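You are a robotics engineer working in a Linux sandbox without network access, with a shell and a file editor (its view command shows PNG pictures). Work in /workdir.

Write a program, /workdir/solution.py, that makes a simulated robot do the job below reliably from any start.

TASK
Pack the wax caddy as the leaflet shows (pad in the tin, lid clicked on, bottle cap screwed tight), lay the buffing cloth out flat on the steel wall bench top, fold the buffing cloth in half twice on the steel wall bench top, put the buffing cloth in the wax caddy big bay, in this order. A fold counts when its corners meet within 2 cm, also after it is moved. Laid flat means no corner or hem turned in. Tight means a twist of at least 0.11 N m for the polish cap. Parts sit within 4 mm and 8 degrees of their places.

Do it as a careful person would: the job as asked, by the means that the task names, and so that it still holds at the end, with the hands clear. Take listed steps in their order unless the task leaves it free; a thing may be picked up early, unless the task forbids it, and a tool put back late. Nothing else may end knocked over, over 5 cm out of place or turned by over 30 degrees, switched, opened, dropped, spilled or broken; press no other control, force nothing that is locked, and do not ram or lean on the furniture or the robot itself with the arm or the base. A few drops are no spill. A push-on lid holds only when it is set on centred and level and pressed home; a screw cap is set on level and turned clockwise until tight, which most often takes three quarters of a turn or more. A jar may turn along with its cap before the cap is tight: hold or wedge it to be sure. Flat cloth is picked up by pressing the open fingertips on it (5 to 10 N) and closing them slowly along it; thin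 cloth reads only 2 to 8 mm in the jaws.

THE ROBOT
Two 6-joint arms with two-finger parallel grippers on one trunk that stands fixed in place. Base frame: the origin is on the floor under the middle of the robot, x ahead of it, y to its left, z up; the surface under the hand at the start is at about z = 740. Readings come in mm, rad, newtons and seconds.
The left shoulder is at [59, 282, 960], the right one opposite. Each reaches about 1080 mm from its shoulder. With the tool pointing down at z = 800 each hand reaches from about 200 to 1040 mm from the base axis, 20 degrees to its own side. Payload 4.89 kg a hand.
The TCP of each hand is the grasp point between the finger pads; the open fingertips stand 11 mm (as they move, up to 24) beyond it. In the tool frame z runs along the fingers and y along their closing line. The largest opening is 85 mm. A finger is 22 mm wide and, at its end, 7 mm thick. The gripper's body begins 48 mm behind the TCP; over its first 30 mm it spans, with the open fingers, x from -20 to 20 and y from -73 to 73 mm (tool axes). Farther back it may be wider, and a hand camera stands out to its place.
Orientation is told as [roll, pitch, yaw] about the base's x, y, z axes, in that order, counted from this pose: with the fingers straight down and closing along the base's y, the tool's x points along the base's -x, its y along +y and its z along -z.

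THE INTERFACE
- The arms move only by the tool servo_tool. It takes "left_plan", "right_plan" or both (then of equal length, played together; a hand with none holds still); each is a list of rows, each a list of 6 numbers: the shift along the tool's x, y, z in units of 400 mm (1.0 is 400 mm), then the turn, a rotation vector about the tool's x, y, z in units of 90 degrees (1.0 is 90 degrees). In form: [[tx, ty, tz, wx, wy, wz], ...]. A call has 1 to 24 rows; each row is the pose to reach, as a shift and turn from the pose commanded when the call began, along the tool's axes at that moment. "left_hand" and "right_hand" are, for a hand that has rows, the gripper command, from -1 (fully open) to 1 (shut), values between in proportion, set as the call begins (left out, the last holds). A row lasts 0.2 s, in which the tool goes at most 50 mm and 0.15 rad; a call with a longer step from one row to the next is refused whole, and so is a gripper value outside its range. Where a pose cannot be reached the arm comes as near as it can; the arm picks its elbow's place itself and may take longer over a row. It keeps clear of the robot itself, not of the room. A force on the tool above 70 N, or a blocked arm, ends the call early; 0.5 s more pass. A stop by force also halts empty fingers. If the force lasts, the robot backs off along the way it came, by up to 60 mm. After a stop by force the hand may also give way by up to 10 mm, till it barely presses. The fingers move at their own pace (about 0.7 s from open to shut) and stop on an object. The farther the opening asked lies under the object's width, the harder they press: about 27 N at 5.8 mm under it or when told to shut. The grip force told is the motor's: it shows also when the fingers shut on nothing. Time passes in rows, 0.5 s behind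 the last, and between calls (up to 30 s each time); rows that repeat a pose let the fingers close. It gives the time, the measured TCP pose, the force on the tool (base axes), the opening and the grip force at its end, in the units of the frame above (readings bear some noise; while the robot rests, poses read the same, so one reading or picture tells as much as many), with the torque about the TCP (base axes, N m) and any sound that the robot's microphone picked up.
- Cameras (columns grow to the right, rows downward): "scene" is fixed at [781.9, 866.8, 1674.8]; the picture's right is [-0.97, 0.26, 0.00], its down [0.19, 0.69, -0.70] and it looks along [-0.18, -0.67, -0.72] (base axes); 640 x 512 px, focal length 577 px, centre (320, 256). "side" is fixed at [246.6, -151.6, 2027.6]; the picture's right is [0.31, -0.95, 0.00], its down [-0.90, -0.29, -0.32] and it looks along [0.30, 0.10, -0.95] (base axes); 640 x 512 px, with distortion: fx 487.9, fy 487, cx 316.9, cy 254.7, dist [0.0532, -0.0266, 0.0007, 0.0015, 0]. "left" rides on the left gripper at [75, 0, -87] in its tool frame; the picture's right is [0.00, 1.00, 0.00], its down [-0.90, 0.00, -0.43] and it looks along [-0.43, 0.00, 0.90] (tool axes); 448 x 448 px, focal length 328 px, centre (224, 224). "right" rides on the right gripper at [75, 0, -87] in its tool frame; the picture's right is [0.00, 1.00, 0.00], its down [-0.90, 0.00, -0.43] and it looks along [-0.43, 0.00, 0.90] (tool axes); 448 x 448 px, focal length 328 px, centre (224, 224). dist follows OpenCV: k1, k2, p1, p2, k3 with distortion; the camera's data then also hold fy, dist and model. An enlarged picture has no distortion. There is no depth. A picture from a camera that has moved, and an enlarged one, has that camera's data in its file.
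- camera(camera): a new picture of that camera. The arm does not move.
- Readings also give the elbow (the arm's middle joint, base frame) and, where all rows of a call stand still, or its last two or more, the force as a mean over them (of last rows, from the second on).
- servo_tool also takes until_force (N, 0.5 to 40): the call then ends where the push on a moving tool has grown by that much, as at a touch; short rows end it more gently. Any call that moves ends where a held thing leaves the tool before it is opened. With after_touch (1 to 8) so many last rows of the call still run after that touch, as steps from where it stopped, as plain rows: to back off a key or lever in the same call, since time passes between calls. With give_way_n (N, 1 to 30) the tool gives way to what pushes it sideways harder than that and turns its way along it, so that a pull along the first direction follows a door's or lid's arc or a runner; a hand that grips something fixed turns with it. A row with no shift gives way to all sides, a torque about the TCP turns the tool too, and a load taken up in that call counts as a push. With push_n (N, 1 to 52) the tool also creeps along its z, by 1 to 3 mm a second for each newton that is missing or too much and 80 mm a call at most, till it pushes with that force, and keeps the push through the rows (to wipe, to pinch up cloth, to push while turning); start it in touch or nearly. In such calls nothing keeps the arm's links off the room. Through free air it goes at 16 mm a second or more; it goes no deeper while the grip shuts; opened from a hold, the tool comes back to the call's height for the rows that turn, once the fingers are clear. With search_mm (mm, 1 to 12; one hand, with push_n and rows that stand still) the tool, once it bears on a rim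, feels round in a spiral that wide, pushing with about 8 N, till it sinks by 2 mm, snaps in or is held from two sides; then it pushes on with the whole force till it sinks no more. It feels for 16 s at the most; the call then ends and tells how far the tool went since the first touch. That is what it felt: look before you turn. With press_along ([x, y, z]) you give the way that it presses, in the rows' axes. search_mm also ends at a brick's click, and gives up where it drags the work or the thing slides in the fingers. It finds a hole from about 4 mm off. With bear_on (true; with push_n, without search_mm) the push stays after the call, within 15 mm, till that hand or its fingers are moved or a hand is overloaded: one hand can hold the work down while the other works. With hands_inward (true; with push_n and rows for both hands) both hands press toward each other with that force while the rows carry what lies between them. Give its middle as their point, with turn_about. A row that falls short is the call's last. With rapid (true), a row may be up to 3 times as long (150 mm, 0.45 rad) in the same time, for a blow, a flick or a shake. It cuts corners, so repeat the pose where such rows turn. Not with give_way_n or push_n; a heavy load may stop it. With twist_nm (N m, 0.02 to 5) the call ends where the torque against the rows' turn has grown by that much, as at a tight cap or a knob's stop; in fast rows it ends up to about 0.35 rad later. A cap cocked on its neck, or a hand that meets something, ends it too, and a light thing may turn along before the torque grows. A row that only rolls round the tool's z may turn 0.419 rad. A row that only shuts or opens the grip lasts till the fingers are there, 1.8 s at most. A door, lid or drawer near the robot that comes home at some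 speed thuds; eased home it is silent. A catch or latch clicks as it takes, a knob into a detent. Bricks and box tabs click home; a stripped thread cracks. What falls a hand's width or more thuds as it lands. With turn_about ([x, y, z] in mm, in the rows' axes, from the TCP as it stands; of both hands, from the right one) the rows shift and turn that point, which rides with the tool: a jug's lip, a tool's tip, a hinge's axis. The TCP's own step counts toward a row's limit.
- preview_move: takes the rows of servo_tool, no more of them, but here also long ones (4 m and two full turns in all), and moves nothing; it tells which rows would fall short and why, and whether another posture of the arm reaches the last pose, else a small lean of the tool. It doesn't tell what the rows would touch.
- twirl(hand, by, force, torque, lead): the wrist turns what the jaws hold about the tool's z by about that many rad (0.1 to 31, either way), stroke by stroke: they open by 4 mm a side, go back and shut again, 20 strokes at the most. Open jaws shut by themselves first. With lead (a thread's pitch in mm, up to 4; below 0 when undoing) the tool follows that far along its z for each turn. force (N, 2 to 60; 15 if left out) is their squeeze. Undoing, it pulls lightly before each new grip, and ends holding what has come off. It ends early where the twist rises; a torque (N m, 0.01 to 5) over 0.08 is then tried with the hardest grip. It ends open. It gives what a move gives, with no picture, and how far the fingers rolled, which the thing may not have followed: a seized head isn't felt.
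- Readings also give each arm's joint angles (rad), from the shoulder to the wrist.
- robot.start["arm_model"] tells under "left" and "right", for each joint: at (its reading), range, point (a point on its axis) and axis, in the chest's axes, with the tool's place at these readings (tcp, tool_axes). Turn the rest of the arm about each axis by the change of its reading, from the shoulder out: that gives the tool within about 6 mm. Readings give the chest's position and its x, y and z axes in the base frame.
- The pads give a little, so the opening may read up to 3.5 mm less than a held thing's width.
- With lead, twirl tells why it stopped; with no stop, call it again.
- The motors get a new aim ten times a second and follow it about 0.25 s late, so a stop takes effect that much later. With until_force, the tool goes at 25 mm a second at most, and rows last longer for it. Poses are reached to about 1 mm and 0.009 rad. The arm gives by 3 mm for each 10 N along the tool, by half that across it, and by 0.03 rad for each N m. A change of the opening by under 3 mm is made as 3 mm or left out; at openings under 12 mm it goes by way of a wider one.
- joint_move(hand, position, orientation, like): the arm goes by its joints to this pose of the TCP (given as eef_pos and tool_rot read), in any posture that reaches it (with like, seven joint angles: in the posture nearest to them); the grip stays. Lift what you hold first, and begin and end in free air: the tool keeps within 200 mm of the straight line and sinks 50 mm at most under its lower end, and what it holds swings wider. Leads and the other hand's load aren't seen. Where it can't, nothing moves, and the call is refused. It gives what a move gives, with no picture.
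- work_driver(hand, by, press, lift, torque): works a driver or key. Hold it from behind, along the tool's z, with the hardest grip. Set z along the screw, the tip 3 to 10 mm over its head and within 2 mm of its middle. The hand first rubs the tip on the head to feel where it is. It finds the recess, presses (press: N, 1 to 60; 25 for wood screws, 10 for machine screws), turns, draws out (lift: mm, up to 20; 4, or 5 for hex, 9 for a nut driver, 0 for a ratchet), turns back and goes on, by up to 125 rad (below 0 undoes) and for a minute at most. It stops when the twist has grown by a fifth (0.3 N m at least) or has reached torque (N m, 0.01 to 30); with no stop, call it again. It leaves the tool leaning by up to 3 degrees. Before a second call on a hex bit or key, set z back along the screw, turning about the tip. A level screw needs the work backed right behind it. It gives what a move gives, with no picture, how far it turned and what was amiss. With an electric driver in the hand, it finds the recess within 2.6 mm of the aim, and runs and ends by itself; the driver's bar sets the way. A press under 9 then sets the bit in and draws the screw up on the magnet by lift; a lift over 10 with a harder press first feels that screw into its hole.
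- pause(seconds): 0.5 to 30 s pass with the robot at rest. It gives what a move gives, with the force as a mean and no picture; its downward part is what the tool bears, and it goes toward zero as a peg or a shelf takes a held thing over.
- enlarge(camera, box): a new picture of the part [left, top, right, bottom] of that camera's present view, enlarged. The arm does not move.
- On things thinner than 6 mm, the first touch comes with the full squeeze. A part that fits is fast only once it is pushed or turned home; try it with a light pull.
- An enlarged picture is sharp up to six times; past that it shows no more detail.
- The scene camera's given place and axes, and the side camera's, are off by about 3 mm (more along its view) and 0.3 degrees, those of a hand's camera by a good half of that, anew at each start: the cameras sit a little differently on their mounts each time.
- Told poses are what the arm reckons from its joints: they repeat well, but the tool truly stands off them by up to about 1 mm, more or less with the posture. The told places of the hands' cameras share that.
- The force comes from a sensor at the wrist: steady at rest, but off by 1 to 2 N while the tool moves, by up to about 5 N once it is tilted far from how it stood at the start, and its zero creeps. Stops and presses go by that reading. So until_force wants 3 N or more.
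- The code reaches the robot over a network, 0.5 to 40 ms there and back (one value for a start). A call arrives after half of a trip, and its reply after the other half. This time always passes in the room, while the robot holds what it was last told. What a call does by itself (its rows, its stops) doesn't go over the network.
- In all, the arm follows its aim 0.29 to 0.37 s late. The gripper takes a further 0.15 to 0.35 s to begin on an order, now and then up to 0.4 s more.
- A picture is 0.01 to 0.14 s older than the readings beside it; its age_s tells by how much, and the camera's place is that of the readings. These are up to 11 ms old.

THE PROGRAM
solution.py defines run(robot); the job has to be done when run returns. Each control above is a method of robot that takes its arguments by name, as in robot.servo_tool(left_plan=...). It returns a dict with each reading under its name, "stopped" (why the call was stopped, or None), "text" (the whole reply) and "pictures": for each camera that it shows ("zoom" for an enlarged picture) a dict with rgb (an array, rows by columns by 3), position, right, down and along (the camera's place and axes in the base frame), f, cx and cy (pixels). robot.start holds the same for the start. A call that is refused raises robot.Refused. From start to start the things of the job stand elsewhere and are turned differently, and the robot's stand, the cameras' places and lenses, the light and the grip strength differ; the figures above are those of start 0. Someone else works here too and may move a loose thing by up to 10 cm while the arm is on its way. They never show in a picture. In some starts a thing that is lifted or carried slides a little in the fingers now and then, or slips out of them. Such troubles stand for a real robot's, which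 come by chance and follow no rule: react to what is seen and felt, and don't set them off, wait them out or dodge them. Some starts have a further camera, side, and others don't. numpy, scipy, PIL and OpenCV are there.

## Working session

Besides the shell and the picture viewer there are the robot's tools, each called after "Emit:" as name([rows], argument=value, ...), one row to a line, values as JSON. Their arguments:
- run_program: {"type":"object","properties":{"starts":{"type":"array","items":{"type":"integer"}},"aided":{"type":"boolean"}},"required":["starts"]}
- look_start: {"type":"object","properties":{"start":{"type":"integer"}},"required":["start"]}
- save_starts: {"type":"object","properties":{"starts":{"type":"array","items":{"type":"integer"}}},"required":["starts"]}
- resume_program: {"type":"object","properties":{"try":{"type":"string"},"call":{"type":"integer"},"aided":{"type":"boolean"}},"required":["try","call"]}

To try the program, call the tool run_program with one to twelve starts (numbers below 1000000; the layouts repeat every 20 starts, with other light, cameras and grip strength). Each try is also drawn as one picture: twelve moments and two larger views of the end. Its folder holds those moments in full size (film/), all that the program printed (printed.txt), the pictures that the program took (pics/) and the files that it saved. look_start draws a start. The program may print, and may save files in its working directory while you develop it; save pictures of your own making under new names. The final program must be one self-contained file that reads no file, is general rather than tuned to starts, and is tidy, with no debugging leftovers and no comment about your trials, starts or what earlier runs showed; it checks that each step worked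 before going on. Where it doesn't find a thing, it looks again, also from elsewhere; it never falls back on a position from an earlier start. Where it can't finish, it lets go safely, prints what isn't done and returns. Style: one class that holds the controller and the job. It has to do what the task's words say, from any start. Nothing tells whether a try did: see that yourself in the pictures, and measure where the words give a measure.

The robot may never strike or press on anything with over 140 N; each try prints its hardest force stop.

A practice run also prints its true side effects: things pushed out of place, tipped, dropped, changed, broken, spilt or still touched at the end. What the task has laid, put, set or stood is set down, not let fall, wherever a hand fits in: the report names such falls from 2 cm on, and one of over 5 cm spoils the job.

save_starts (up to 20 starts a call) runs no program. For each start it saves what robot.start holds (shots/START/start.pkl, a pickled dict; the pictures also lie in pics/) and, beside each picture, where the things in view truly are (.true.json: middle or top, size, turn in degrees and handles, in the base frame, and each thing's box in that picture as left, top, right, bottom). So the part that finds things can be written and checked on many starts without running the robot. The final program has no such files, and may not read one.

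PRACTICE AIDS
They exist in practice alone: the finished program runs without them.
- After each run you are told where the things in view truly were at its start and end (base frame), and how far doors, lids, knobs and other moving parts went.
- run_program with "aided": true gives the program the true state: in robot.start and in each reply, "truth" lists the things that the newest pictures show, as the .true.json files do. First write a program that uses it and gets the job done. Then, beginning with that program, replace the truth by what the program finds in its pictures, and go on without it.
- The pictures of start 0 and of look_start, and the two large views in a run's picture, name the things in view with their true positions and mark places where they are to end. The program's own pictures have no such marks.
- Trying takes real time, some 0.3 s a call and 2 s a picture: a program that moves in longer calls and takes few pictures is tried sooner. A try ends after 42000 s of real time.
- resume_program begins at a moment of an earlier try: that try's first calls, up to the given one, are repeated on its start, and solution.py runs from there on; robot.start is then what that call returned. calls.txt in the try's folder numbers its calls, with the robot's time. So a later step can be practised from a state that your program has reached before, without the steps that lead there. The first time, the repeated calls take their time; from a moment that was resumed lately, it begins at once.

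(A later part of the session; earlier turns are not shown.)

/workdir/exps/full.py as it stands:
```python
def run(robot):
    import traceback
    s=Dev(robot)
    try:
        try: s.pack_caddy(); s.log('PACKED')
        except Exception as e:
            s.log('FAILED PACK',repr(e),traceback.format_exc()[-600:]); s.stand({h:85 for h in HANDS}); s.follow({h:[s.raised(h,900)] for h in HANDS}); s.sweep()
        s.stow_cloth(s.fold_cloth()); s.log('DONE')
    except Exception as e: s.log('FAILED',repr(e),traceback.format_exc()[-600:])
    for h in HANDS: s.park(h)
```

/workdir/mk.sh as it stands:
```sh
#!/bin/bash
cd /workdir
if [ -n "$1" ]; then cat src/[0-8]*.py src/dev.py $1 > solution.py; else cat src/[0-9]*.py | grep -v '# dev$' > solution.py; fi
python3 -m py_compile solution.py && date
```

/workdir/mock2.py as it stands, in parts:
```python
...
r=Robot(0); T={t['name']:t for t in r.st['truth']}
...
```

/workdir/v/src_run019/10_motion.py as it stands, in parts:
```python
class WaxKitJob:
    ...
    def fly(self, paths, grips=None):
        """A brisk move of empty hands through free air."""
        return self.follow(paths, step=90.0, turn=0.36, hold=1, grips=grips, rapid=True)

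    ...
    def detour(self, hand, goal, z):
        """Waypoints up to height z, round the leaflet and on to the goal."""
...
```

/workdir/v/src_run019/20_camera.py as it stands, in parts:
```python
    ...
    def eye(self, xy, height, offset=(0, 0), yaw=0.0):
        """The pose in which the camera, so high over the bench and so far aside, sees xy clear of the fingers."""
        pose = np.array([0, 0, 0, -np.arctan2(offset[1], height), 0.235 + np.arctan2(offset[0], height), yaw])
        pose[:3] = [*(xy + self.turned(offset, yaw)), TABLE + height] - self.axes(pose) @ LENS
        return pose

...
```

```bash
cd /workdir && cat src/50_outline.py src/60_cloth.py
```

```text
    # ----------------------------------------------------------- seeing the cloth

    def trace(self, views, middle, half):
        """The cloth's outline, anticlockwise in steps of 1 mm, and its height, from the shift between views."""
        points = self.grid(middle - half, middle + half, 1.0)
        tints = np.array([self.tint(cv2.GaussianBlur(self.sample(pic, points, TABLE + 1), (0, 0), 0.8), "purple")
                          for pic in views])
        merged = self.mean_seen(tints)
        cells = self.outline(merged > 0.5).astype(float)
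        if len(cells) < 200:
            raise Unfinished("the cloth was lost from view")
        if cv2.contourArea(cells.astype(np.float32), True) < 0:
            cells = cells[::-1]
        cells = ndimage.gaussian_filter1d(cells, 1.2, axis=0, mode="wrap")
        run = np.cumsum(np.linalg.norm(cells - np.roll(cells, 1, 0), axis=1))
        cells = np.stack([np.interp(np.arange(run[-1]), run, column, period=run[-1]) for column in cells.T], -1)
        outward = self.turned(np.roll(cells, -3, 0) - np.roll(cells, 3, 0), -QUARTER)
        outward /= np.linalg.norm(outward, axis=1, keepdims=True) + 1e-6
        cells += 0.5 * outward
        shifts, slants = [], []
        for pic, tint in zip(views, tints):
            mask = np.zeros(merged.shape, np.uint8)
            cv2.fillPoly(mask, [self.outline(np.where(np.isnan(tint), merged, tint) > 0.5)[:, ::-1].copy()], 1)
            depth = cv2.distanceTransform(mask, cv2.DIST_L2, 5) - cv2.distanceTransform(1 - mask, cv2.DIST_L2, 5)
            shifts.append(ndimage.map_coordinates(cv2.GaussianBlur(depth, (0, 0), 1), cells.T, order=1))
            slants.append(((points[0, 0] + cells - pic["position"][:2]) * outward).sum(1) / (pic["position"][2] - TABLE))
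        slants = np.array(slants) - np.mean(slants, 0)
        heights = (np.array(shifts) * slants).sum(0) / ((slants ** 2).sum(0) + 1e-6)
        return points[0, 0] + cells, heights - np.clip(np.percentile(heights, 15), -3, 2)

    def corners(self, border, heights):
        """The points of the outline; doubt is small where it is square, sharp and low, as a free corner is."""
        count = len(border)
        ahead, behind = np.roll(border, -14, 0) - border, border - np.roll(border, 14, 0)
        bend = self.wrap(self.bearing(ahead.T) - self.bearing(behind.T))
        found = []
        for index in np.nonzero((bend == ndimage.maximum_filter1d(bend, 41, mode="wrap")) & (bend > 0.5))[0]:
            legs = [border[(index + side * np.arange(5, 26)) % count] for side in (1, -1)]
            ways = [self.unit(leg[11:].mean(0) - leg[:10].mean(0)) for leg in legs]
            crooked = max(np.std(leg @ self.turned(way, QUARTER)) for leg, way in zip(legs, ways))
            angle = self.wrap(self.bearing(ways[1]) - self.bearing(ways[0]) - QUARTER)
            inward = self.turned(ways[0], (angle + QUARTER) / 2)
            near, far = (np.clip(heights[(index + np.arange(-span, span + 1)) % count], 0, 20).mean() for span in (12, 40))
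            doubt = abs(angle) / 0.35 + near / 3 + far / 8 + crooked / 1.5
            found.append(Corner(border[index] - 1.5 * inward, inward, index, doubt))
        return found

    def share(self):
        """How much of the cloth's area its outline holds."""
        return cv2.contourArea(self.cloth.astype(np.float32)) / CLOTH ** 2

    def lies_flat(self, corners):
        """Tells whether the outline is the whole square, with four free corners and no dent in a hem."""
        best = sorted(sorted(corners, key=lambda corner: corner.doubt)[:4], key=lambda corner: corner.index)
        if len(best) < 4 or max(corner.doubt for corner in best) > 3.2 or self.share() < 0.975:
            return False
        square = np.array([corner.xy for corner in best], np.float32)
        dent = max(cv2.pointPolygonTest(square, tuple(xy), True) for xy in self.cloth[::4])
        self.log("flat?", round(dent, 1), np.linalg.norm(square - np.roll(square, 1, 0), axis=1))  # dev
        return dent < 8 and np.linalg.norm(square - np.roll(square, 1, 0), axis=1).min() > CLOTH - 15

    def spot_cloth(self, hand, around, half):
        """Looks down on where the cloth should be, or searches the bench; gives the picture and its middle."""
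        for _ in range(4):
            self.fly({hand: self.detour(hand, self.eye(around, 520), 900),
                      OTHER[hand]: self.detour(OTHER[hand], self.at(PARKED[OTHER[hand]], 1040, 0.0), 900)}, {hand: 85})
            pic = self.picture(hand, [*around, TABLE], half)
            found = self.find_heap([pic])
            if not found:
                self.survey([])
            middle = (self.cloth.min(0) + self.cloth.max(0)) / 2
            if found and np.abs(self.cloth - around).max() < half - 15:
                return pic, middle
            around, half = middle, 310
        raise Unfinished("the cloth could not be seen as a whole")

    def view_cloth(self, around):
        """Traces the cloth from above and from four sides; gives the points of its outline."""
        pic, middle = self.spot_cloth("left", around, 310)
        views = [pic]
        for offset in ((-190, 0), (0, -190), (190, 0), (0, 190)):
            self.fly({"left": [self.eye(middle, 410, offset)]})
            views.append(self.picture("left", [*middle, TABLE], 250))
        self.cloth, heights = self.trace(views, middle, 270)
        return self.corners(self.cloth, heights)

    def gauge(self, hand, around, half):
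        """Measures the flat or folded cloth: the middles of its left, near, right and far side, and its size.

        The two views are half a turn apart, so that the camera's own error cancels."""
        middles, sizes = [], []
        for yaw in (QUARTER, -QUARTER):
            self.fly({hand: self.detour(hand, self.eye(around, 200 + 1.5 * half, yaw=yaw), 900),
                      OTHER[hand]: self.detour(OTHER[hand], self.at(PARKED[OTHER[hand]], 1040, 0.0), 900)}, {hand: 85})
            self.note(self.robot.pause(seconds=0.5))
            pic = self.picture(hand, [*around, TABLE], half)
            if not self.find_heap([pic]):
                return None, np.zeros(2)
            self.cloth = self.trace([pic], around, half)[0]
            angle = self.wrap(np.radians(cv2.minAreaRect(self.cloth.astype(np.float32))[2]), QUARTER)
            square = self.turned(self.cloth, -angle)
            tips = square[(square @ DIAGONALS.T).argmax(0)]
            halves = (tips + np.roll(tips, -1, 0)) / 2
            middles.append(self.cloth[np.linalg.norm(square - halves[:, None], axis=2).argmin(1)])
            sizes.append(np.ptp(square, axis=0))
        self.gauged(middles, sizes)  # dev
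        return np.mean(middles, 0), np.mean(sizes, 0)

    # --------------------------------------------------------- handling the cloth

    def leaning(self, xy, z, yaw, forward=(0, 0), lean=0.0):
        """The pose with the shut fingertips at xy and z and the hand leaning forward over them."""
        turn = Rotation.from_rotvec([-lean * forward[1], lean * forward[0], 0]) * Rotation.from_euler("z", yaw)
        roll, pitch, about = turn.as_euler("xyz")
        return np.array([*([*xy, z] + turn.apply([0, 0, self.tip(0)])), roll, pitch, yaw + self.wrap(about - yaw)])

    def abreast(self, way, width, deeper=0.0, **options):
        """Moves both hands, so far apart, through steps of (middle, z, turn of their line, yaws to it, lean).

        deeper: by how much the left hand holds the cloth deeper than the right one."""
        paths = {hand: [self.leaning(middle + self.turned([0, SIDE[hand] * width / 2], turn), z, turn + yaws[index], *lean)
                        for middle, z, turn, yaws, *lean in way] for index, hand in enumerate(HANDS)}
        for pose in paths["left"]:
            pose[:3] += deeper * self.axes(pose)[:, 2]
        return self.follow(paths, **options)

    @staticmethod
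    def elbow_room(turn):
        """How near the hands may come to each other when their line is turned so far from the y axis."""
        return 135 + 70 * np.sin(turn) ** 2

    def awkward(self, hand, xy, yaw):
        """By how much (mm) a hand on the bench there would overreach or crowd what stands near."""
        gap = np.maximum(*self.gaps(self.leaning(xy, TABLE, yaw), 40, self.obstacles("cloth"))).min()
        return (max(0, self.stretch(hand, xy) - REACH - 40) + max(0, 230 - xy[0]) + 3 * max(0, 5 - gap)
                + 200 * max(0, abs(yaw - self.heading(hand, xy)) - 2.8))

    def touch(self, spots, opening, push):
        """Presses the open fingertips on the cloth at {hand: (xy, yaw)}; False if a hand does not get there."""
        grips = dict.fromkeys(spots, opening)
        hover = {hand: self.at(xy, 830, yaw) for hand, (xy, yaw) in spots.items()}
        self.fly({hand: self.detour(hand, pose, 900) for hand, pose in hover.items()}, grips)
        if any(np.linalg.norm((self.pose(hand) - pose)[:3]) > 8 for hand, pose in hover.items()):
            self.say("blocked")  # dev
            return False
        self.follow({hand: [self.at(xy, TABLE + 4 + self.tip(opening), yaw)] for hand, (xy, yaw) in spots.items()},
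                    step=25)
        self.stand(grips, rows=3, push_n=push)
        return True

    def lift_off(self, hands):
        self.follow({hand: [self.raised(hand, 830)] for hand in hands}, step=25)

    def holds_cloth(self, hand):
        return 0.7 < self.opening(hand) < 20

    def pinch(self, spots, slack=None):
        """Pinches the cloth up at the spots, the hands first pushing it together by slack; False if one misses."""
        self.log("spots", {h: (xy.round(), round(float(np.degrees(y)))) for h, (xy, y) in spots.items()})  # dev
        if not self.touch(spots, PINCH, 7):
            return False
        if slack is not None:
            self.follow({hand: [self.pose(hand) - [*(SIDE[hand] * slack / 2), 0, 0, 0, 0]] for hand in HANDS},
                        step=6, push_n=7)
        self.stand(dict.fromkeys(spots, 0), rows=2, push_n=7)
        self.say("shut", spots)  # dev
        if all(map(self.holds_cloth, spots)):
            return True
        self.unpinch(spots)
        return False

    def unpinch(self, hands):
        """Opens the pressing fingertips, which smooths out what they gathered, and lifts them off."""
        self.stand(dict.fromkeys(hands, PINCH + 6), rows=3, push_n=5)
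        self.lift_off(hands)

    # ---------------------------------------------------------------- laying flat

    def trail(self, hand, body):
        """Hangs the cloth from one hand and lays it down by drawing it over the bench; body: where it lay."""
        start = self.pose(hand)

        def plan(forward):
            yaw = start[5] + self.wrap(self.bearing(-forward) - self.bearing(body))
            ends = self.work - 260 * forward, self.work + 230 * forward
            return 20 * abs(yaw - start[5]) + sum(self.awkward(hand, xy, yaw) for xy in ends), yaw, forward, *ends
        _, yaw, forward, first, last = min(map(plan, DIAGONALS), key=lambda option: option[0])
        self.move(hand, self.raised(hand, 860), *self.detour(hand, self.at(first, 1130, yaw), 1130),
                  self.at(first + 30 * forward, 1080, yaw), self.at(last - 60 * forward, 800, yaw),
                  self.at(last, 770, yaw), step=40)
        self.say("trailed %s" % forward, [hand])  # dev
        self.stand({hand: 46})
        self.lift_off([hand])
        return last + 30 * forward

    def hoist(self, corner, inset):
        """Shakes the cloth out by one point; gives where that comes to lie, or None."""
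        xy = corner.xy + (inset + 6) * corner.inward
        yaw = self.wrap(self.bearing(corner.inward) - QUARTER, np.pi)
        hand = min(HANDS, key=lambda hand: self.stretch(hand, xy) + 10 * self.awkward(hand, xy, yaw))
        self.park(OTHER[hand])
        return self.trail(hand, corner.inward) if self.pinch({hand: (xy, yaw)}) else None

    def hem_hold(self, left, right, inset):
        """How to take two corners as the ends of one hem: a cost, the spots, and the side (x) the cloth lies on."""
        across = left.xy - right.xy
        turn = self.wrap(self.bearing(across) - QUARTER)
        side = 1 if self.turned(across, -QUARTER) @ (left.inward + right.inward) > 0 else -1
        spots, cost = {}, 3 * max(0, abs(turn) - 1.3) + max(0, np.linalg.norm(across) - CLOTH - 8)
        for hand, corner in zip(HANDS, (left, right)):
            body, along = (self.turned(corner.inward, sense * SIDE[hand] * side * np.pi / 4) for sense in (1, -1))
            twist = self.wrap(self.bearing(side * body) - turn)
            spots[hand] = corner.xy + inset * along + 0.4 * inset * body, turn + twist
            cost += 0.6 * abs(twist) + self.awkward(hand, *spots[hand]) / 8
        crowding = self.elbow_room(turn) + 10 - np.linalg.norm(spots["left"][0] - spots["right"][0])
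        return cost + max(0, crowding) / 6, spots, side

    def take_hem(self, spots):
        """Pinches a hem at both spots, lifts it and draws it taut; gives its width, or None if it is no hem."""
        across = spots["left"][0] - spots["right"][0]
        turn = self.wrap(self.bearing(across) - QUARTER)
        excess = np.linalg.norm(across) - max(195, self.elbow_room(turn) + 5)
        if not self.pinch(spots, excess * self.unit(across) if excess > 5 else None):
            return None
        left, right = (self.pose(hand) for hand in HANDS)
        middle, twists = (left + right)[:2] / 2, np.array([left[5], right[5]]) - turn
        way = [(middle + (self.work - middle) * done, z, turn * (1 - done), twists * (1 - done))
               for done, z in ((0, 836), (0, 1036), (0.33, 1066), (0.67, 1066), (1, 1066))]
        self.abreast(way, max(self.elbow_room(turn), 0.95 * np.linalg.norm((left - right)[:2])), step=40)
        self.say("lifted")  # dev
        if self.pose("left")[2] < 800:
            self.unpinch(HANDS)
            return None
        if all(map(self.holds_cloth, HANDS)) and not self.state["stopped"]:
            self.abreast(way[-1:], 262, step=5, until_force=3)
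            width = np.linalg.norm((self.pose("left") - self.pose("right"))[:2]) - 8
            self.say("taut %.0f" % (width + 8))  # dev
            if width < 248 and all(map(self.holds_cloth, HANDS)):
                return width
        hand = "left" if self.holds_cloth("left") else "right"
        self.stand({OTHER[hand]: 40})
        self.park(OTHER[hand])
        self.trail(hand, self.work - self.pose(hand)[:2])
        return None

    def spread(self, width, side, turned_over):
        """Lays the hanging cloth down so that it trails behind the held hem on this side (x)."""
        self.abreast([(self.work + (side * x, 0), z, 0, (0, 0))
                      for x, z in ((190, 1066), (170, 1010), (-95, 790), (-195, 770), (-195, 741 + 14 * turned_over))],
                     width, step=35)
        if turned_over:
            self.stand(dict.fromkeys(HANDS, 40))
        else:
            self.stand(dict.fromkeys(HANDS, 40), rows=3, push_n=5)
            self.follow({hand: [self.pose(hand) + [0, SIDE[hand] * 23, 0, 0, 0, 0]] for hand in HANDS}, step=6, push_n=5)
        self.lift_off(HANDS)

    def haul(self, side):
        """Draws the cloth back by its trailing corners, which pulls out the wrinkles that the fingers left."""
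        ways = {hand: np.array([side, SIDE[hand]]) for hand in HANDS}
        spots = {hand: (self.cloth[(self.cloth @ way).argmax()] - 20 * way, 0.0) for hand, way in ways.items()}
        room = min(110, min(195 - side * (xy[0] - self.work[0]) for xy, _ in spots.values()))
        if room > 20 and self.touch(spots, 10, 5):
            self.follow({hand: [self.pose(hand) + [side * room, 3 * SIDE[hand], 0, 0, 0, 0]] for hand in HANDS},
                        step=12, push_n=5)
            self.lift_off(HANDS)

    def flatten(self):
        """Works the cloth by its free corners till it is seen to lie flat.

        Corners that still lie tucked under after the cloth was spread are freed by turning it over."""
        around, tried, trailing, last = self.cloth.mean(0), [], 0, None
        for _ in range(self.ROUNDS):
            corners = self.view_cloth(around)
            self.viewed(corners)  # dev
            if self.lies_flat(corners):
                return
            around = self.work
            if last == "spread" and self.share() > 0.85 and sum(corner.doubt < 4 for corner in corners) > 3:
                self.log("HAUL")  # dev
                self.haul(trailing)
                last = "hauled"
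                continue
            corners = [corner._replace(doubt=corner.doubt + 2 * sum(np.linalg.norm(corner.xy - xy) < 30 for xy in tried))
                       for corner in corners]
            inset = 30 + 5 * (len(tried) % 3)
            holds = [(left, right, *self.hem_hold(left, right, inset))
                     for left in corners for right in corners if left is not right]
            left, right, cost, spots, side = min(holds, key=lambda hold: hold[0].doubt + hold[1].doubt + hold[2])
            self.log("pair %.1f %.1f + %.1f" % (left.doubt, right.doubt, cost), left.xy, right.xy, side)  # dev
            if left.doubt + right.doubt + cost < 5 + 3 * (self.share() > 0.7):
                turn_over = last in ("spread", "hauled") and any(
                    trailing * (corner.xy - self.cloth.mean(0))[0] < 0 for corner in (left, right))
                self.log("FLIP" if turn_over else "SPREAD")  # dev
                width = self.take_hem(spots)
                if width:
                    tried, trailing, last = [], -side if turn_over else side, "turned over" if turn_over else "spread"
                    self.spread(width, trailing, turn_over)
                    continue
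                tried.append(max(left, right, key=lambda corner: corner.doubt).xy)
            else:
                corner = min(corners, key=lambda corner: corner.doubt)
                self.log("HOIST", corner.xy, round(corner.doubt, 1))  # dev
                laid = self.hoist(corner, inset)
                if laid is not None:
                    tried, last = [laid] * (1 + sum(np.linalg.norm(corner.xy - xy) < 30 for xy in tried)), None
                    continue
                tried.append(corner.xy)
            around = self.cloth.mean(0)
        raise Unfinished("the cloth could not be laid flat")

    # -------------------------------------------------------- folding and stowing

    def regrip(self, xy, yaw):
        """Raises the pinched crease to a ridge and takes that deeper with the left hand, so that both layers
        are held; gives how much deeper."""
        for rise in (28, 10, 10):
            self.follow({hand: [self.pose(hand) + [0, 0, rise, 0, 0, 0]] for hand in HANDS}, step=12)
            self.peek("raised")  # dev
            self.stand({"left": 50})
            self.move("left", self.at(xy, TABLE + 10 + self.tip(0), yaw), step=12)
            self.stand({"left": 0})
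            self.peek("regripped")  # dev
            if self.opening("left") > 3.05:
                break
        return self.pose("right")[2] - self.pose("left")[2]

    def fold(self, fold, middles):
        """Lifts the cloth at the crease till both halves hang, and lays them down by drawing them forward."""
        left, right = middles[list(fold.sides)]
        along = self.unit(left - right)
        turn = self.wrap(self.bearing(along) - QUARTER)
        ends = left - fold.insets[0] * along, right + fold.insets[1] * along
        spots = {hand: (xy, turn + yaw) for hand, xy, yaw in zip(HANDS, ends, fold.yaws)}
        if not self.pinch(spots):
            return False
        deeper = self.regrip(*spots["left"]) if fold.layers > 1 else 0.0
        hang, low = (CLOTH - PINCH) / 2, deeper * np.cos(fold.lean)
        last = self.work + (CLOTH / 4 - PINCH / 2) * fold.forward
        way = [(np.mean(ends, 0), TABLE + hang + 25, turn, fold.yaws)]
        way += [(last - back * fold.forward, TABLE + z, fold.turn, fold.yaws, fold.forward, lean * fold.lean)
                for back, z, lean in ((hang + 110, hang + 25, 0), (hang + 85, hang - 5, 0),
                                      (hang - 20, 0.4 * hang + low / 2, 0.7), (25, 25 + low, 1), (0, 10 + low, 1))]
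        self.abreast(way[:2], np.linalg.norm(ends[0] - ends[1]) + 1, deeper, step=25); way = way[2:]; self.peek("hung")  # dev
        self.abreast(way, np.linalg.norm(ends[0] - ends[1]) + 1, deeper, step=25)
        self.say("folded"); self.peek("laid")  # dev
        self.stand(dict.fromkeys(HANDS, 24))
        back_off = (deeper + 22) * np.array([*(np.sin(fold.lean) * fold.forward), np.cos(fold.lean), 0, 0, 0])
        self.follow({hand: [self.pose(hand) + back_off + [0, 0, up, 0, 0, 0] for up in (0, 60)] for hand in HANDS}, step=20)
        return True

    def fold_twice(self):
        """Folds the flat cloth; gives the middles of its sides, or None if a fold does not measure right."""
        middles, _ = self.gauge("left", self.cloth.mean(0), 210)
        for fold, hand, half in zip(FOLDS, HANDS, (210, 140)):
            for _ in range(3):
                if middles is None or self.fold(fold, middles):
                    break
                middles, _ = self.gauge("left", self.cloth.mean(0), 210)
            middles, size = self.gauge(hand, self.work, half)
            if np.abs(size - fold.size).max() > fold.leeway:
                return None
        return middles

    def stow(self, middles, heel):
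        """Takes the folded cloth by the corner where all its layers join, the one nearest to heel, and draws it
        cornerwise over the caddy's rim into the bay; gives where that corner then is."""
        centre = middles.mean(0)
        heel = min(middles + np.roll(middles, 1, 0) - centre, key=lambda xy: np.linalg.norm(xy - heel))
        ahead, forward = self.unit(heel - centre), DIAGONALS[3]
        start, end = heel - 34 * ahead, self.caddy["bay"] + 64 * forward
        if not self.pinch({"right": (start, self.bearing(-ahead))}):
            return heel
        turns = [start, end - np.clip((end - start) @ forward, 0, 330) * forward, end]
        tail, way = centre, [self.leaning(start, TABLE + 20, self.bearing(-ahead))]
        for first, second in zip(turns, turns[1:]):
            for xy in np.linspace(first, second, int(np.linalg.norm(second - first) / 20) + 2)[1:]:
                tail = xy + 70 * self.unit(tail - xy)
                z = np.interp(np.linalg.norm(xy - end), (0, 60, 260, 330), (760, 800, 800, 760))
                way.append(self.leaning(xy, z, self.bearing(tail - xy)))
        self.move("right", *way, self.leaning(end, 750, way[-1][5]), step=25)
        self.say("in bay", ["right"])  # dev
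        heel = self.pose("right")[:2] + 34 * forward
        self.unpinch(["right"])
        return heel

    def fold_cloth(self):
        """Lays the cloth flat and folds it, anew if a fold goes wrong; gives the middles of its sides."""
        self.work = np.array([min(760, self.leaflet[:, 0].min() - 45) - 195, max(self.caddy["bay"][1] + 380, 10)])
        for _ in range(self.REFOLDS):
            self.flatten()
            middles = self.fold_twice()
            if middles is not None:
                return middles
            self.log("REFOLD")  # dev
        raise Unfinished("the cloth's corners would not meet")

    def stow_cloth(self, middles):
        heel = middles.mean(0) + 100 * sum(fold.forward for fold in FOLDS)
        for _ in range(3):
            heel = self.stow(middles, heel)
            middles, size = self.gauge("right", self.spot_cloth("right", heel, 310)[1], 140)
            if middles is None or size.max() > 180:
                break
            if np.abs(self.cloth - self.caddy["bay"]).max() < 108:
                return
        raise Unfinished("the cloth does not lie folded in the bay")
```

```bash
cd /workdir && cat src/dev.py mock2.py lg.py vs.py vg.py
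```

```text
import time, json
TRUE={'tin':'paste wax tin','pad':'applicator pad','lid':'wax tin lid','bottle':'polish bottle','cap':'polish cap','brush':'detail brush'}
class Dev(WaxKitJob):
    def __init__(s, robot):
        super().__init__(robot); s.T0=time.time(); s.f=open('log.txt','a'); s.T={}; s.n=0; s.tag='x'; s.note(robot.start)
        if 'left_eef_pos' not in s.state: s.note(robot.pause(seconds=.5))
    def note(s,r):
        for t in r.get('truth') or []: s.T[t['name']]=t
        return super().note(r)
    def log(s,*a):
        np.set_printoptions(precision=1,suppress=True,linewidth=250)
        print('[%4.0f %5.1f]'%(time.time()-s.T0,s.state['t']),*a,file=s.f,flush=True)
    def truth(s,name):
        for t in s.state.get('truth') or []:
            if t['name']==TRUE.get(name,name): return t
    def say(s,tag,hands=HANDS):
        st=s.state
        s.log(tag,*[f"| {h[0]} {st[h+'_eef_pos']} F{st[h+'_contact_force']} o{st[h+'_opening']} g{st[h+'_grip_force']}" for h in hands],(st['stopped'] or '')[:70],[l for l in st['text'].split('\n') if 'heard' in l] or '')
    def picture(s,hand,around=None,half=None):
        import inspect
        pic=super().picture(hand,around,half); s.n+=1
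        fr=inspect.stack()[1]; 
        for fr in inspect.stack()[1:]:
            if not fr.function.startswith('<'): break
        name='p%03d_%s_%s'%(s.n,fr.function,str(fr.frame.f_locals.get('name','')).replace(' ',''))
        d={k:(v.tolist() if isinstance(v,np.ndarray) else v) for k,v in pic.items() if k not in('rgb','image')}
        d.update(truth=s.state.get('truth'),cloth=s.truth('buffing cloth'),known=s.T,hand=hand,pose=s.pose(hand).tolist(),opening=s.opening(hand),t=s.state['t'],around=None if around is None else [float(v) for v in around])
        cv2.imwrite(name+'.png',pic['rgb'][:,:,::-1]); json.dump(d,open(name+'.json','w')); return pic
    def true_at(s,name):
        t=s.truth(name.replace('filled ','')); return t and (t['centre'],t['tilt'])
    def in_hand(s,hand,name): return ''
    def own(s):
        c=s.T.get('buffing cloth'); return None if c is None else np.array(c['own_corners'])
    def viewed(s,corners):
        c=s.T.get('buffing cloth')
        if c is None: s.log('VIEW %.3f'%s.share(),sorted(round(float(k.doubt),1) for k in corners)[:5]); return
        O=s.own(); f=lambda k:(lambda d:'%.1f%s'%(k.doubt,'T%d'%d.argmin() if d.min()<9 else ''))(np.linalg.norm(O[:,:2]-k.xy,axis=1))
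        s.log('VIEW p%d %.3f'%(s.n-4,s.share()),c['lies_open'],c['top_z'],' '.join(f(k) for k in sorted(corners,key=lambda k:k.doubt)[:5]),O.astype(int).tolist())
    def gauged(s,middles,sizes):
        O=s.own()
        if O is None: s.log('GAUGE',np.mean(sizes,0)); return
        s.log('GAUGE p%d'%(s.n-1),'size',np.mean(sizes,0),'spread %.0f'%np.linalg.norm(O-O[:,None],axis=2).max(),O.astype(int).tolist(),'mid',np.mean(middles,0).round(1).tolist(),'diff',np.mean(middles[0]-middles[1],0))
    ROUNDS=14; REFOLDS=2
    def peek(s,name):
        s.picture('left',s.pose('left')[:3]+[0,14,-20],48); s.say(name); O=s.own()
        if O is not None and s.truth('buffing cloth'): s.log('  ',name,O.astype(int).tolist(),s.T['buffing cloth']['top_z'])
    def sweep(s):
        s.survey([]); by=s.caddy['bay'][1]+335
        for i,n in enumerate(['bottle','brush','tin','lid','pad','cap']):
            if n in s.packed or TRUE[n] not in s.T: continue
            t=s.T[TRUE[n]]; p=t['centre']; d=t['size'][0]; z=max(747,740+t['size'][2]-25)+s.tip(d); h='left' if p[1]>60 else 'right'
            if p[1]<by-215 and p[0]>s.caddy['bay'][0]-110: continue
            s.park(OTHER[h]); s.travel(h,s.at(p,880,0),d+22); s.move(h,s.at(p,z,0)); s.stand({h:0})
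            q=[420+30*i,by+700] if h=='left' else [330,by-680]
            s.fly({h:[s.at(p,900,0),s.at(q,900,0)]}); s.stand({h:85})
        s.loose={}; s.log('swept')
"""smoke test: mock robot, vision of parts by truth, cloth pictures replayed from run 014"""
import sys,inspect,random
src=open('/workdir/mock.py').read().split("os.makedirs")[0]; exec(src)
sys.path.insert(0,'/workdir'); from off import load,TRUE
os.makedirs('/tmp/mock',exist_ok=True); os.chdir('/tmp/mock'); os.system('rm -f *')
ns=runpy.run_path('/workdir/solution.py'); J=ns['WaxKitJob']; g=J.pose.__globals__
r=Robot(0); T={t['name']:t for t in r.st['truth']}
SEQ=sys.argv[1].split(',') if len(sys.argv)>1 else ['0/a0','0/b','0/c0','0/d0','1/c1','1/c2','1/d2']; GS=['1/d2','1/f1','1/f2','1/f3']; st={'v':-1,'i':0,'g':-1}
def picture(s,hand,around=None,half=None):
    fn=[f.function for f in inspect.stack()[1:4]]
    if 'spot_cloth' in fn: st['v']+=1; st['i']=0
    if 'spot_cloth' in fn or 'view_cloth' in fn:
        st['i']+=1; return load('/workdir/runs/014_start%s_%d'%(SEQ[min(st['v'],len(SEQ)-1)],st['i']-1))
    if 'gauge' in fn: st['g']+=1; return load('/workdir/runs/014_start%s_0'%GS[min(3,st['g']//2)])
    return load('/workdir/runs/014_start0/a0_0')
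J.picture=picture
def survey(s,names):
    c=np.array(T['wax caddy']['centre'][:2]); s.caddy={k:c+v for k,v in g['CADDY'].items()}
    L=T['leaflet']; s.leaflet=np.array(L['centre'][:2])+s.turned([[-96.5,-210],[-96.5,210]],np.radians(L['yaw']+90))
    C=np.array(T['buffing cloth']['corners'])[:,:2]; s.cloth=np.vstack([np.linspace(C[i],C[(i+1)%4],150) for i in range(4)])
    for n in names: s.loose[n]=np.array(T[TRUE[n]]['centre'][:2])
J.survey=survey
def fit(s,pic,name,xy,z): s.last=1; return np.array([*xy,10.])
J.fit_circle=fit
J.find_part=lambda s,v,n,lo,hi:np.array(T[TRUE[n]]['centre'][:2])
_so=r.servo_tool
def servo(**k):
    if k.get('until_force')==3: k={a:([[v*.3 for v in row] for row in b] if a.endswith('plan') else b) for a,b in k.items()}
    o=_so(**k)
    if k.get('push_n')==48: o['right_wrist_torque']=[0,0,.2]; 
    if k.get('push_n')==30: o['text']='heard: snap'
    return o
r.servo_tool=servo
ns['run'](r); print('mock ok',r.n,'calls',round(r.st['t']),'s')
import sys,re
d=sys.argv[1]
for k in sys.argv[3:]:
    print('==',k)
    for l in open(f'runs/{d}_start{k}/log.txt'):
        if re.search(sys.argv[2],l):
            l=re.sub(r'^\[ *\d+ +([\d.]+)\]',lambda m:str(int(float(m.group(1)))),l.rstrip()); l=re.sub(r' F\[[^]]*\]','',l); l=re.sub(r'(\d)\.\d([,\]])',r'\1\2',l); l=l.replace('array(','').replace('.]','').replace(', ',',')
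            print(l[:200])
"""python3 vs.py run start[:first[:last[:step]]] ... : plan views of the cloth at each VIEW"""
from off import *
import re
def tile(b,lab,half=230,px=300,gain=1.7):
    v=load(b); s=job(); T=v['known'].get('buffing cloth') if 'known' in v else v['cloth']; m=np.array(T['centre'][:2]); p=2*half/px
    pts=s.grid(m-half,m+half,p)[:px,:px]; im=np.nan_to_num(s.sample(v,pts,741))
    g=im.mean(-1); mask=s.tint(cv2.GaussianBlur(im,(0,0),1),'purple')>.5
    g=cv2.GaussianBlur(g,(0,0),.7); mu=np.median(g[mask]) if mask.any() else 100
    o=np.where(mask,np.clip(150+(g/mu-1)*420,0,255),255).astype(np.uint8); im=cv2.cvtColor(o,cv2.COLOR_GRAY2BGR)
    for i,c in enumerate(T['own_corners']):
        q=((np.array(c[:2])-(m-half))/p).astype(int); cv2.circle(im,(int(q[1]),int(q[0])),3,(0,0,255),1); cv2.putText(im,'%d'%i+(':%d'%(c[2]-740) if c[2]>743 else ''),(int(q[1])+3,int(q[0])+12),0,.4,(0,0,255),1)
    cv2.putText(im,lab,(3,12),0,.42,(200,0,0),1); cv2.rectangle(im,(0,0),(px-1,px-1),(0,0,0),1); return im
def sheet(ims,cols=6):
    while len(ims)%cols: ims.append(ims[0]*0)
    cv2.imwrite('m1.png',np.vstack([np.hstack(ims[i:i+cols]) for i in range(0,len(ims),cols)]))
if __name__=='__main__':
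    ims=[]
    for a in sys.argv[2:]:
        k,*sl=a.split(':'); d=f'runs/{sys.argv[1]}_start{k}'; L=open(d+'/log.txt').read().split('\n'); V=[]
        for i,l in enumerate(L):
            m=re.search(r'VIEW p(\d+) ([\d.]+)',l)
            if m:
                act=next((re.search('HOIST|SPREAD|HAUL|GAUGE|UNTUCK|FLIP|TUG',x).group(0) for x in L[i+1:i+6] if re.search('HOIST|SPREAD|HAUL|GAUGE|UNTUCK|FLIP|TUG',x)),'')
                V.append((glob.glob(d+'/p%03d_*.png'%int(m.group(1)))[0],f'{k}/{len(V)} {m.group(2)} then {act}'))
        for b,lab in V[slice(*[int(x) if x else None for x in sl]) if sl else slice(None)]: ims.append(tile(b,lab))
    sheet(ims)
"""python3 vg.py run first starts... : plan views at each GAUGE from index first on"""
from vs import *
ims=[]
for k in sys.argv[3:]:
    d=f'runs/{sys.argv[1]}_start{k}'; G=re.findall(r'GAUGE p(\d+).*?spread (\d+)',open(d+'/log.txt').read())
    for n,sp in G[int(sys.argv[2]):]: ims.append(tile(glob.glob(d+'/p%03d_*.png'%int(n))[0],f'{k} p{n} spread {sp}',half=165 if int(sp)>250 else 125))
sheet(ims)
```

```bash
cd /workdir && ./mk.sh exps/full.py && time python3 mock2.py; tail -50 /tmp/mock/log.txt | cut -c1-220; cat mock.py
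```

```text
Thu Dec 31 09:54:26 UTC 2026
mock ok 286 calls 470 s
[   3 357.9] VIEW p53 0.568 1 804.0 1.1 1.4 7.2 7.9 [[843, 354, 741], [905, 299, 758], [734, 218, 742], [780, 389, 741]]
[   3 357.9] pair 1.4 1.1 + 0.9 [311.4 116. ] [599.3  92.7] -1
[   3 357.9] FLIP
[   3 357.9] spots {'left': (array([344., 115.]), 110), 'right': (array([568.,  86.]), 80)}
[   3 364.0] shut | l [352.2, 114.1, 767.0] F[0.0, 0.0, 0.0] o2.0 g0.0 | r [559.2, 87.1, 767.0] F[0.0, 0.0, 0.0] o2.0 g0.0  
[   3 369.1] lifted | l [565.0, 111.9, 1090.0] F[0.0, 0.0, 0.0] o2.0 g0.0 | r [565.0, -91.9, 1090.0] F[0.0, 0.0, 0.0] o2.0 g0.0  
[   3 370.8] taut 221 | l [565.0, 120.6, 1090.0] F[0.0, 0.0, 0.0] o2.0 g0.0 | r [565.0, -100.6, 1090.0] F[0.0, 0.0, 0.0] o2.0 g0.0  
[   3 384.6] VIEW p58 0.924 1 804.0 0.8 1.3 1.4 2.0 [[843, 354, 741], [905, 299, 758], [734, 218, 742], [780, 389, 741]]
[   3 384.6] pair 0.8 1.4 + 0.0 [366.2 184.5] [ 361.5 -109. ] 1
[   3 384.6] SPREAD
[   3 384.6] spots {'left': (array([378., 154.]), -1), 'right': (array([374., -79.]), -1)}
[   3 390.7] shut | l [377.2, 135.0, 767.0] F[0.0, 0.0, 0.0] o2.0 g0.0 | r [374.1, -60.0, 767.0] F[0.0, 0.0, 0.0] o2.0 g0.0  
[   3 394.0] lifted | l [565.0, 102.6, 1090.0] F[0.0, 0.0, 0.0] o2.0 g0.0 | r [565.0, -82.6, 1090.0] F[0.0, 0.0, 0.0] o2.0 g0.0  
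[   3 396.1] taut 208 | l [565.0, 114.1, 1090.0] F[0.0, 0.0, 0.0] o2.0 g0.0 | r [565.0, -94.1, 1090.0] F[0.0, 0.0, 0.0] o2.0 g0.0  
[   3 412.5] VIEW p64 0.984 1 804.0 0.8 1.4 1.8 2.1 [[843, 354, 741], [905, 299, 758], [734, 218, 742], [780, 389, 741]]
[   3 412.5] flat? 2.0 [295.9 291.  290.2 292.6]
[   3 418.2] GAUGE p69 size [298.4 299.4] spread 190 [[843, 354, 741], [905, 299, 758], [734, 218, 742], [780, 389, 741]] mid [[403.5, 181.9], [253.1, 37.6], [398.4, -113.1], [547.6, 28.0]] diff [0. 0.]
[   3 418.2] spots {'left': (array([536.,  28.]), -2), 'right': (array([265.,  37.]), -2)}
[   3 423.4] shut | l [535.6, 28.4, 767.0] F[0.0, 0.0, 0.0] o2.0 g0.0 | r [265.1, 37.2, 767.0] F[0.0, 0.0, 0.0] o2.0 g0.0  
[   3 427.3] hung | l [700.8, 194.3, 919.5] F[0.0, 0.0, 0.0] o2.0 g0.0 | r [429.2, 194.3, 919.5] F[0.0, 0.0, 0.0] o2.0 g0.0  
[   3 427.3]    hung [[843, 354, 741], [905, 299, 758], [734, 218, 742], [780, 389, 741]] 804.0
[   3 430.6] folded | l [700.8, -55.6, 772.1] F[0.0, 0.0, 0.0] o2.0 g0.0 | r [429.2, -55.6, 772.1] F[0.0, 0.0, 0.0] o2.0 g0.0  
[   3 430.6] laid | l [700.8, -55.6, 772.1] F[0.0, 0.0, 0.0] o2.0 g0.0 | r [429.2, -55.6, 772.1] F[0.0, 0.0, 0.0] o2.0 g0.0  
[   3 430.6]    laid [[843, 354, 741], [905, 299, 758], [734, 218, 742], [780, 389, 741]] 804.0
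[   3 438.7] GAUGE p73 size [276.  152.5] spread 190 [[843, 354, 741], [905, 299, 758], [734, 218, 742], [780, 389, 741]] mid [[491.6, 103.5], [354.5, 26.2], [492.0, -45.5], [629.2, 27.0]] diff [0. 0.]
[   3 438.7] REFOLD
[   4 445.6] VIEW p75 0.984 1 804.0 0.8 1.4 1.8 2.1 [[843, 354, 741], [905, 299, 758], [734, 218, 742], [780, 389, 741]]
[   4 445.6] flat? 2.0 [295.9 291.  290.2 292.6]
[   4 451.3] GAUGE p80 size [166.2 195.6] spread 190 [[843, 354, 741], [905, 299, 758], [734, 218, 742], [780, 389, 741]] mid [[487.5, 98.9], [411.0, 32.4], [487.6, -61.0], [573.3, -4.2]] diff [0. 0.]
[   4 451.3] spots {'left': (array([562.,  -2.]), -13), 'right': (array([423.,  30.]), -13)}
[   4 456.3] shut | l [561.6, -1.5, 767.0] F[0.0, 0.0, 0.0] o2.0 g0.0 | r [422.7, 29.7, 767.0] F[0.0, 0.0, 0.0] o2.0 g0.0  
[   4 460.0] hung | l [636.7, 194.2, 919.5] F[0.0, 0.0, 0.0] o2.0 g0.0 | r [493.3, 194.2, 919.5] F[0.0, 0.0, 0.0] o2.0 g0.0  
[   4 460.0]    hung [[843, 354, 741], [905, 299, 758], [734, 218, 742], [780, 389, 741]] 804.0
[   4 463.3] folded | l [636.7, -55.6, 772.1] F[0.0, 0.0, 0.0] o2.0 g0.0 | r [493.3, -55.6, 772.1] F[0.0, 0.0, 0.0] o2.0 g0.0  
[   4 463.3] laid | l [636.7, -55.6, 772.1] F[0.0, 0.0, 0.0] o2.0 g0.0 | r [493.3, -55.6, 772.1] F[0.0, 0.0, 0.0] o2.0 g0.0  
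[   4 463.3]    laid [[843, 354, 741], [905, 299, 758], [734, 218, 742], [780, 389, 741]] 804.0
[   4 467.9] FAILED Unfinished('the cloth was lost from view') g('DONE')
                 ~~~~~~~~~~~~^^
  File "/workdir/solution.py", line 1129, in fold_cloth
    middles = self.fold_twice()
  File "/workdir/solution.py", line 1097, in fold_twice
    middles, size = self.gauge(hand, self.work, half)
                    ~~~~~~~~~~^^^^^^^^^^^^^^^^^^^^^^^
  File "/workdir/solution.py", line 836, in gauge
    self.cloth = self.trace([pic], around, half)[0]
                 ~~~~~~~~~~^^^^^^^^^^^^^^^^^^^^^
  File "/workdir/solution.py", line 748, in trace
    raise Unfinished("the cloth was lost from view")
<run_path>.Unfinished: the cloth was lost from view

"""crude offline smoke test: rows are checked and followed, pictures are the start's"""
import pickle,json,sys,runpy,os,numpy as np,copy
from scipy.spatial.transform import Rotation as R
D=np.diag([-1.,1,-1])
class Robot:
    class Refused(Exception): pass
    def __init__(s,k):
        s.start=pickle.load(open(f'/workdir/shots/{k}/start.pkl','rb')); T={}
        for c in s.start['pictures']:
            for t in json.load(open(f'/workdir/shots/{k}/pics/000_{c}.true.json'))['things']: T[t['name']]=t
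        s.start['truth']=list(T.values()); s.st={k:copy.deepcopy(v) for k,v in s.start.items() if k!='pictures'}; s.n=0; s.held={}
    def out(s,**k):
        for t in s.st['truth']:
            if 'lies_open' in t and s.n>90: t['lies_open']=1
        s.n+=1; return {**copy.deepcopy(s.st),'pictures':{},**k}
    def camera(s,camera): return s.out(pictures={camera:s.start['pictures'][camera]})
    def enlarge(s,camera,box): return s.out(pictures={'zoom':s.start['pictures'][camera]})
    def width(s,h):
        for t in s.st['truth']:
            if 'tilt' in t and np.linalg.norm(np.array(t['centre'][:2])-s.st[h+'_eef_pos'][:2])<8 and s.st[h+'_eef_pos'][2]<830: s.held[h]=t; return t['size'][0]
        return 2.
    def pause(s,seconds): s.st['t']+=seconds; return s.out()
    def servo_tool(s,**k):
        n=0
        for h in('left','right'):
            rows=k.get(h+'_plan')
            if h+'_hand' in k: assert rows and -1<=k[h+'_hand']<=1; s.st[h+'_opening']=max(s.width(h),(1-k[h+'_hand'])*42.5)
            if not rows: continue
            n=len(rows); assert 1<=n<=24
            p0=np.array(s.st[h+'_eef_pos']); R0=R.from_euler('xyz',s.st[h+'_tool_rot']).as_matrix()@D; prev=np.zeros(6); m=3 if k.get('rapid') else 1
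            for r in np.array(rows):
                a=(R.from_rotvec(prev[3:]*np.pi/2).inv()*R.from_rotvec(r[3:]*np.pi/2)).magnitude()
                assert np.linalg.norm(r[:3]-prev[:3])*400<=50*m,('step',r,prev)
                assert a<=.15*m or (a<=.419 and not np.any(r[:5])),('turn',a); prev=r
            s.st[h+'_eef_pos']=[round(float(v),1) for v in p0+R0@r[:3]*400]
            if h in s.held and s.st[h+'_opening']>s.held[h]['size'][0]+1: del s.held[h]
            if h in s.held: s.held[h]['centre'][:2]=s.st[h+'_eef_pos'][:2]
            s.st[h+'_tool_rot']=R.from_matrix(R0@R.from_rotvec(r[3:]*np.pi/2).as_matrix()@D).as_euler('xyz').tolist()
            ray=np.array(s.st[h+'_eef_pos'][:2])-[60,420 if h=='left' else -420]; sd=1 if h=='left' else -1
            s.st[h+'_joint angles'][0]=-sd*(np.arctan2(ray[1],ray[0])+sd*np.arcsin(min(1,134/np.linalg.norm(ray))))
        s.st['t']+=n*.2+.5; return s.out()
os.makedirs('/tmp/mock',exist_ok=True); os.chdir('/tmp/mock'); os.system('rm -f log.txt')
r=Robot(int(sys.argv[1]) if len(sys.argv)>1 else 0); runpy.run_path('/workdir/solution.py')['run'](r); print('mock ok',r.n,'calls',round(r.st['t']),'s')
real	0m4.747s
user	0m4.425s
sys	0m0.491s
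```

```bash
cd /workdir && cat > /tmp/patch.py <<'E'
s=open('mock2.py').read()
s=s.replace("_so=r.servo_tool","""GG={'n':0}
def gauge(s,hand,around,half):
    n=GG['n']; GG['n']+=1
    sz=np.array([(297,297),(302,151),(154,155),(154,155)][min(n,3)],float); c=np.array(s.work if n<3 else s.caddy['bay'])+(3,2)
    if n==0: c=c+(30,20)
    s.fly({hand: s.detour(hand, s.eye(c, 400, yaw=-np.pi/2), 900)})
    C=c+np.array([[1,1],[-1,1],[-1,-1],[1,-1]])*sz/2; s.cloth=np.vstack([np.linspace(C[i],C[(i+1)%4],150) for i in range(4)])
    return (C+np.roll(C,-1,0))/2,sz
J.gauge=gauge
_sp=J.spot_cloth
J.spot_cloth=lambda s,h,a,half: _sp(s,h,a,half) if h=='left' else (None,a)
_so=r.servo_tool""")
open('mock2.py','w').write(s)
E
python3 /tmp/patch.py; python3 mock2.py; tail -32 /tmp/mock/log.txt | cut -c1-200
```

```text
mock ok 291 calls 478 s
[   3 412.5] VIEW p64 0.984 1 804.0 0.8 1.4 1.8 2.1 [[843, 354, 741], [905, 299, 758], [734, 218, 742], [780, 389, 741]]
[   3 412.5] flat? 2.0 [295.9 291.  290.2 292.6]
[   3 414.2] spots {'left': (array([734.,  32.]), 0), 'right': (array([462.,  32.]), 0)}
[   3 419.2] shut | l [734.5, 32.0, 767.0] F[0.0, 0.0, 0.0] o2.0 g0.0 | r [461.5, 32.0, 767.0] F[0.0, 0.0, 0.0] o2.0 g0.0  
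[   3 422.5] hung | l [702.0, 194.2, 919.5] F[0.0, 0.0, 0.0] o2.0 g0.0 | r [428.0, 194.2, 919.5] F[0.0, 0.0, 0.0] o2.0 g0.0  
[   3 422.5]    hung [[843, 354, 741], [905, 299, 758], [734, 218, 742], [780, 389, 741]] 804.0
[   3 425.8] folded | l [702.0, -55.6, 772.1] F[0.0, 0.0, 0.0] o2.0 g0.0 | r [428.0, -55.6, 772.1] F[0.0, 0.0, 0.0] o2.0 g0.0  
[   3 425.8] laid | l [702.0, -55.6, 772.1] F[0.0, 0.0, 0.0] o2.0 g0.0 | r [428.0, -55.6, 772.1] F[0.0, 0.0, 0.0] o2.0 g0.0  
[   3 425.8]    laid [[843, 354, 741], [905, 299, 758], [734, 218, 742], [780, 389, 741]] 804.0
[   3 429.9] spots {'left': (array([568.,  72.]), -90), 'right': (array([568., -56.]), 90)}
[   3 435.3] shut | l [568.0, 71.5, 767.0] F[0.0, 0.0, 0.0] o2.0 g0.0 | r [568.0, -55.5, 767.0] F[0.0, 0.0, 0.0] o2.0 g0.0  
[   3 436.4] raised | l [568.0, 71.5, 795.0] F[0.0, 0.0, 0.0] o2.0 g0.0 | r [568.0, -55.5, 795.0] F[0.0, 0.0, 0.0] o2.0 g0.0  
[   3 436.4]    raised [[843, 354, 741], [905, 299, 758], [734, 218, 742], [780, 389, 741]] 804.0
[   3 438.7] regripped | l [568.0, 71.5, 774.0] F[0.0, 0.0, 0.0] o2.0 g0.0 | r [568.0, -55.5, 795.0] F[0.0, 0.0, 0.0] o2.0 g0.0  
[   3 438.7]    regripped [[843, 354, 741], [905, 299, 758], [734, 218, 742], [780, 389, 741]] 804.0
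[   3 439.4] raised | l [568.0, 71.5, 784.0] F[0.0, 0.0, 0.0] o2.0 g0.0 | r [568.0, -55.5, 805.0] F[0.0, 0.0, 0.0] o2.0 g0.0  
[   3 439.4]    raised [[843, 354, 741], [905, 299, 758], [734, 218, 742], [780, 389, 741]] 804.0
[   3 441.5] regripped | l [568.0, 71.5, 774.0] F[0.0, 0.0, 0.0] o2.0 g0.0 | r [568.0, -55.5, 805.0] F[0.0, 0.0, 0.0] o2.0 g0.0  
[   3 441.5]    regripped [[843, 354, 741], [905, 299, 758], [734, 218, 742], [780, 389, 741]] 804.0
[   3 442.2] raised | l [568.0, 71.5, 784.0] F[0.0, 0.0, 0.0] o2.0 g0.0 | r [568.0, -55.5, 815.0] F[0.0, 0.0, 0.0] o2.0 g0.0  
[   3 442.2]    raised [[843, 354, 741], [905, 299, 758], [734, 218, 742], [780, 389, 741]] 804.0
[   3 444.3] regripped | l [568.0, 71.5, 774.0] F[0.0, 0.0, 0.0] o2.0 g0.0 | r [568.0, -55.5, 815.0] F[0.0, 0.0, 0.0] o2.0 g0.0  
[   3 444.3]    regripped [[843, 354, 741], [905, 299, 758], [734, 218, 742], [780, 389, 741]] 804.0
[   3 447.4] hung | l [749.2, 74.0, 878.5] F[0.0, 0.0, 0.0] o2.0 g0.0 | r [749.2, -54.0, 919.5] F[0.0, 0.0, 0.0] o2.0 g0.0  
[   3 447.4]    hung [[843, 354, 741], [905, 299, 758], [734, 218, 742], [780, 389, 741]] 804.0
[   3 450.7] folded | l [521.0, 74.0, 766.7] F[0.0, 0.0, 0.0] o2.0 g0.0 | r [491.5, -54.0, 795.3] F[0.0, 0.0, 0.0] o2.0 g0.0  
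[   3 450.7] laid | l [521.0, 74.0, 766.7] F[0.0, 0.0, 0.0] o2.0 g0.0 | r [491.5, -54.0, 795.3] F[0.0, 0.0, 0.0] o2.0 g0.0  
[   3 450.7]    laid [[843, 354, 741], [905, 299, 758], [734, 218, 742], [780, 389, 741]] 804.0
[   3 456.5] spots {'right': (array([515., -41.]), 45)}
[   3 461.9] shut | r [515.0, -41.4, 767.0] F[0.0, 0.0, 0.0] o2.0 g0.0  
[   3 468.7] in bay | r [736.3, -425.3, 774.0] F[0.0, 0.0, 0.0] o2.0 g0.0  
[   3 474.5] DONE
```

```bash
cd /workdir && mkdir -p v/src_run026 && cp src/*.py v/src_run026/ && ./mk.sh exps/full.py
```

```text
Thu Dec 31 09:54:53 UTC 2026
```

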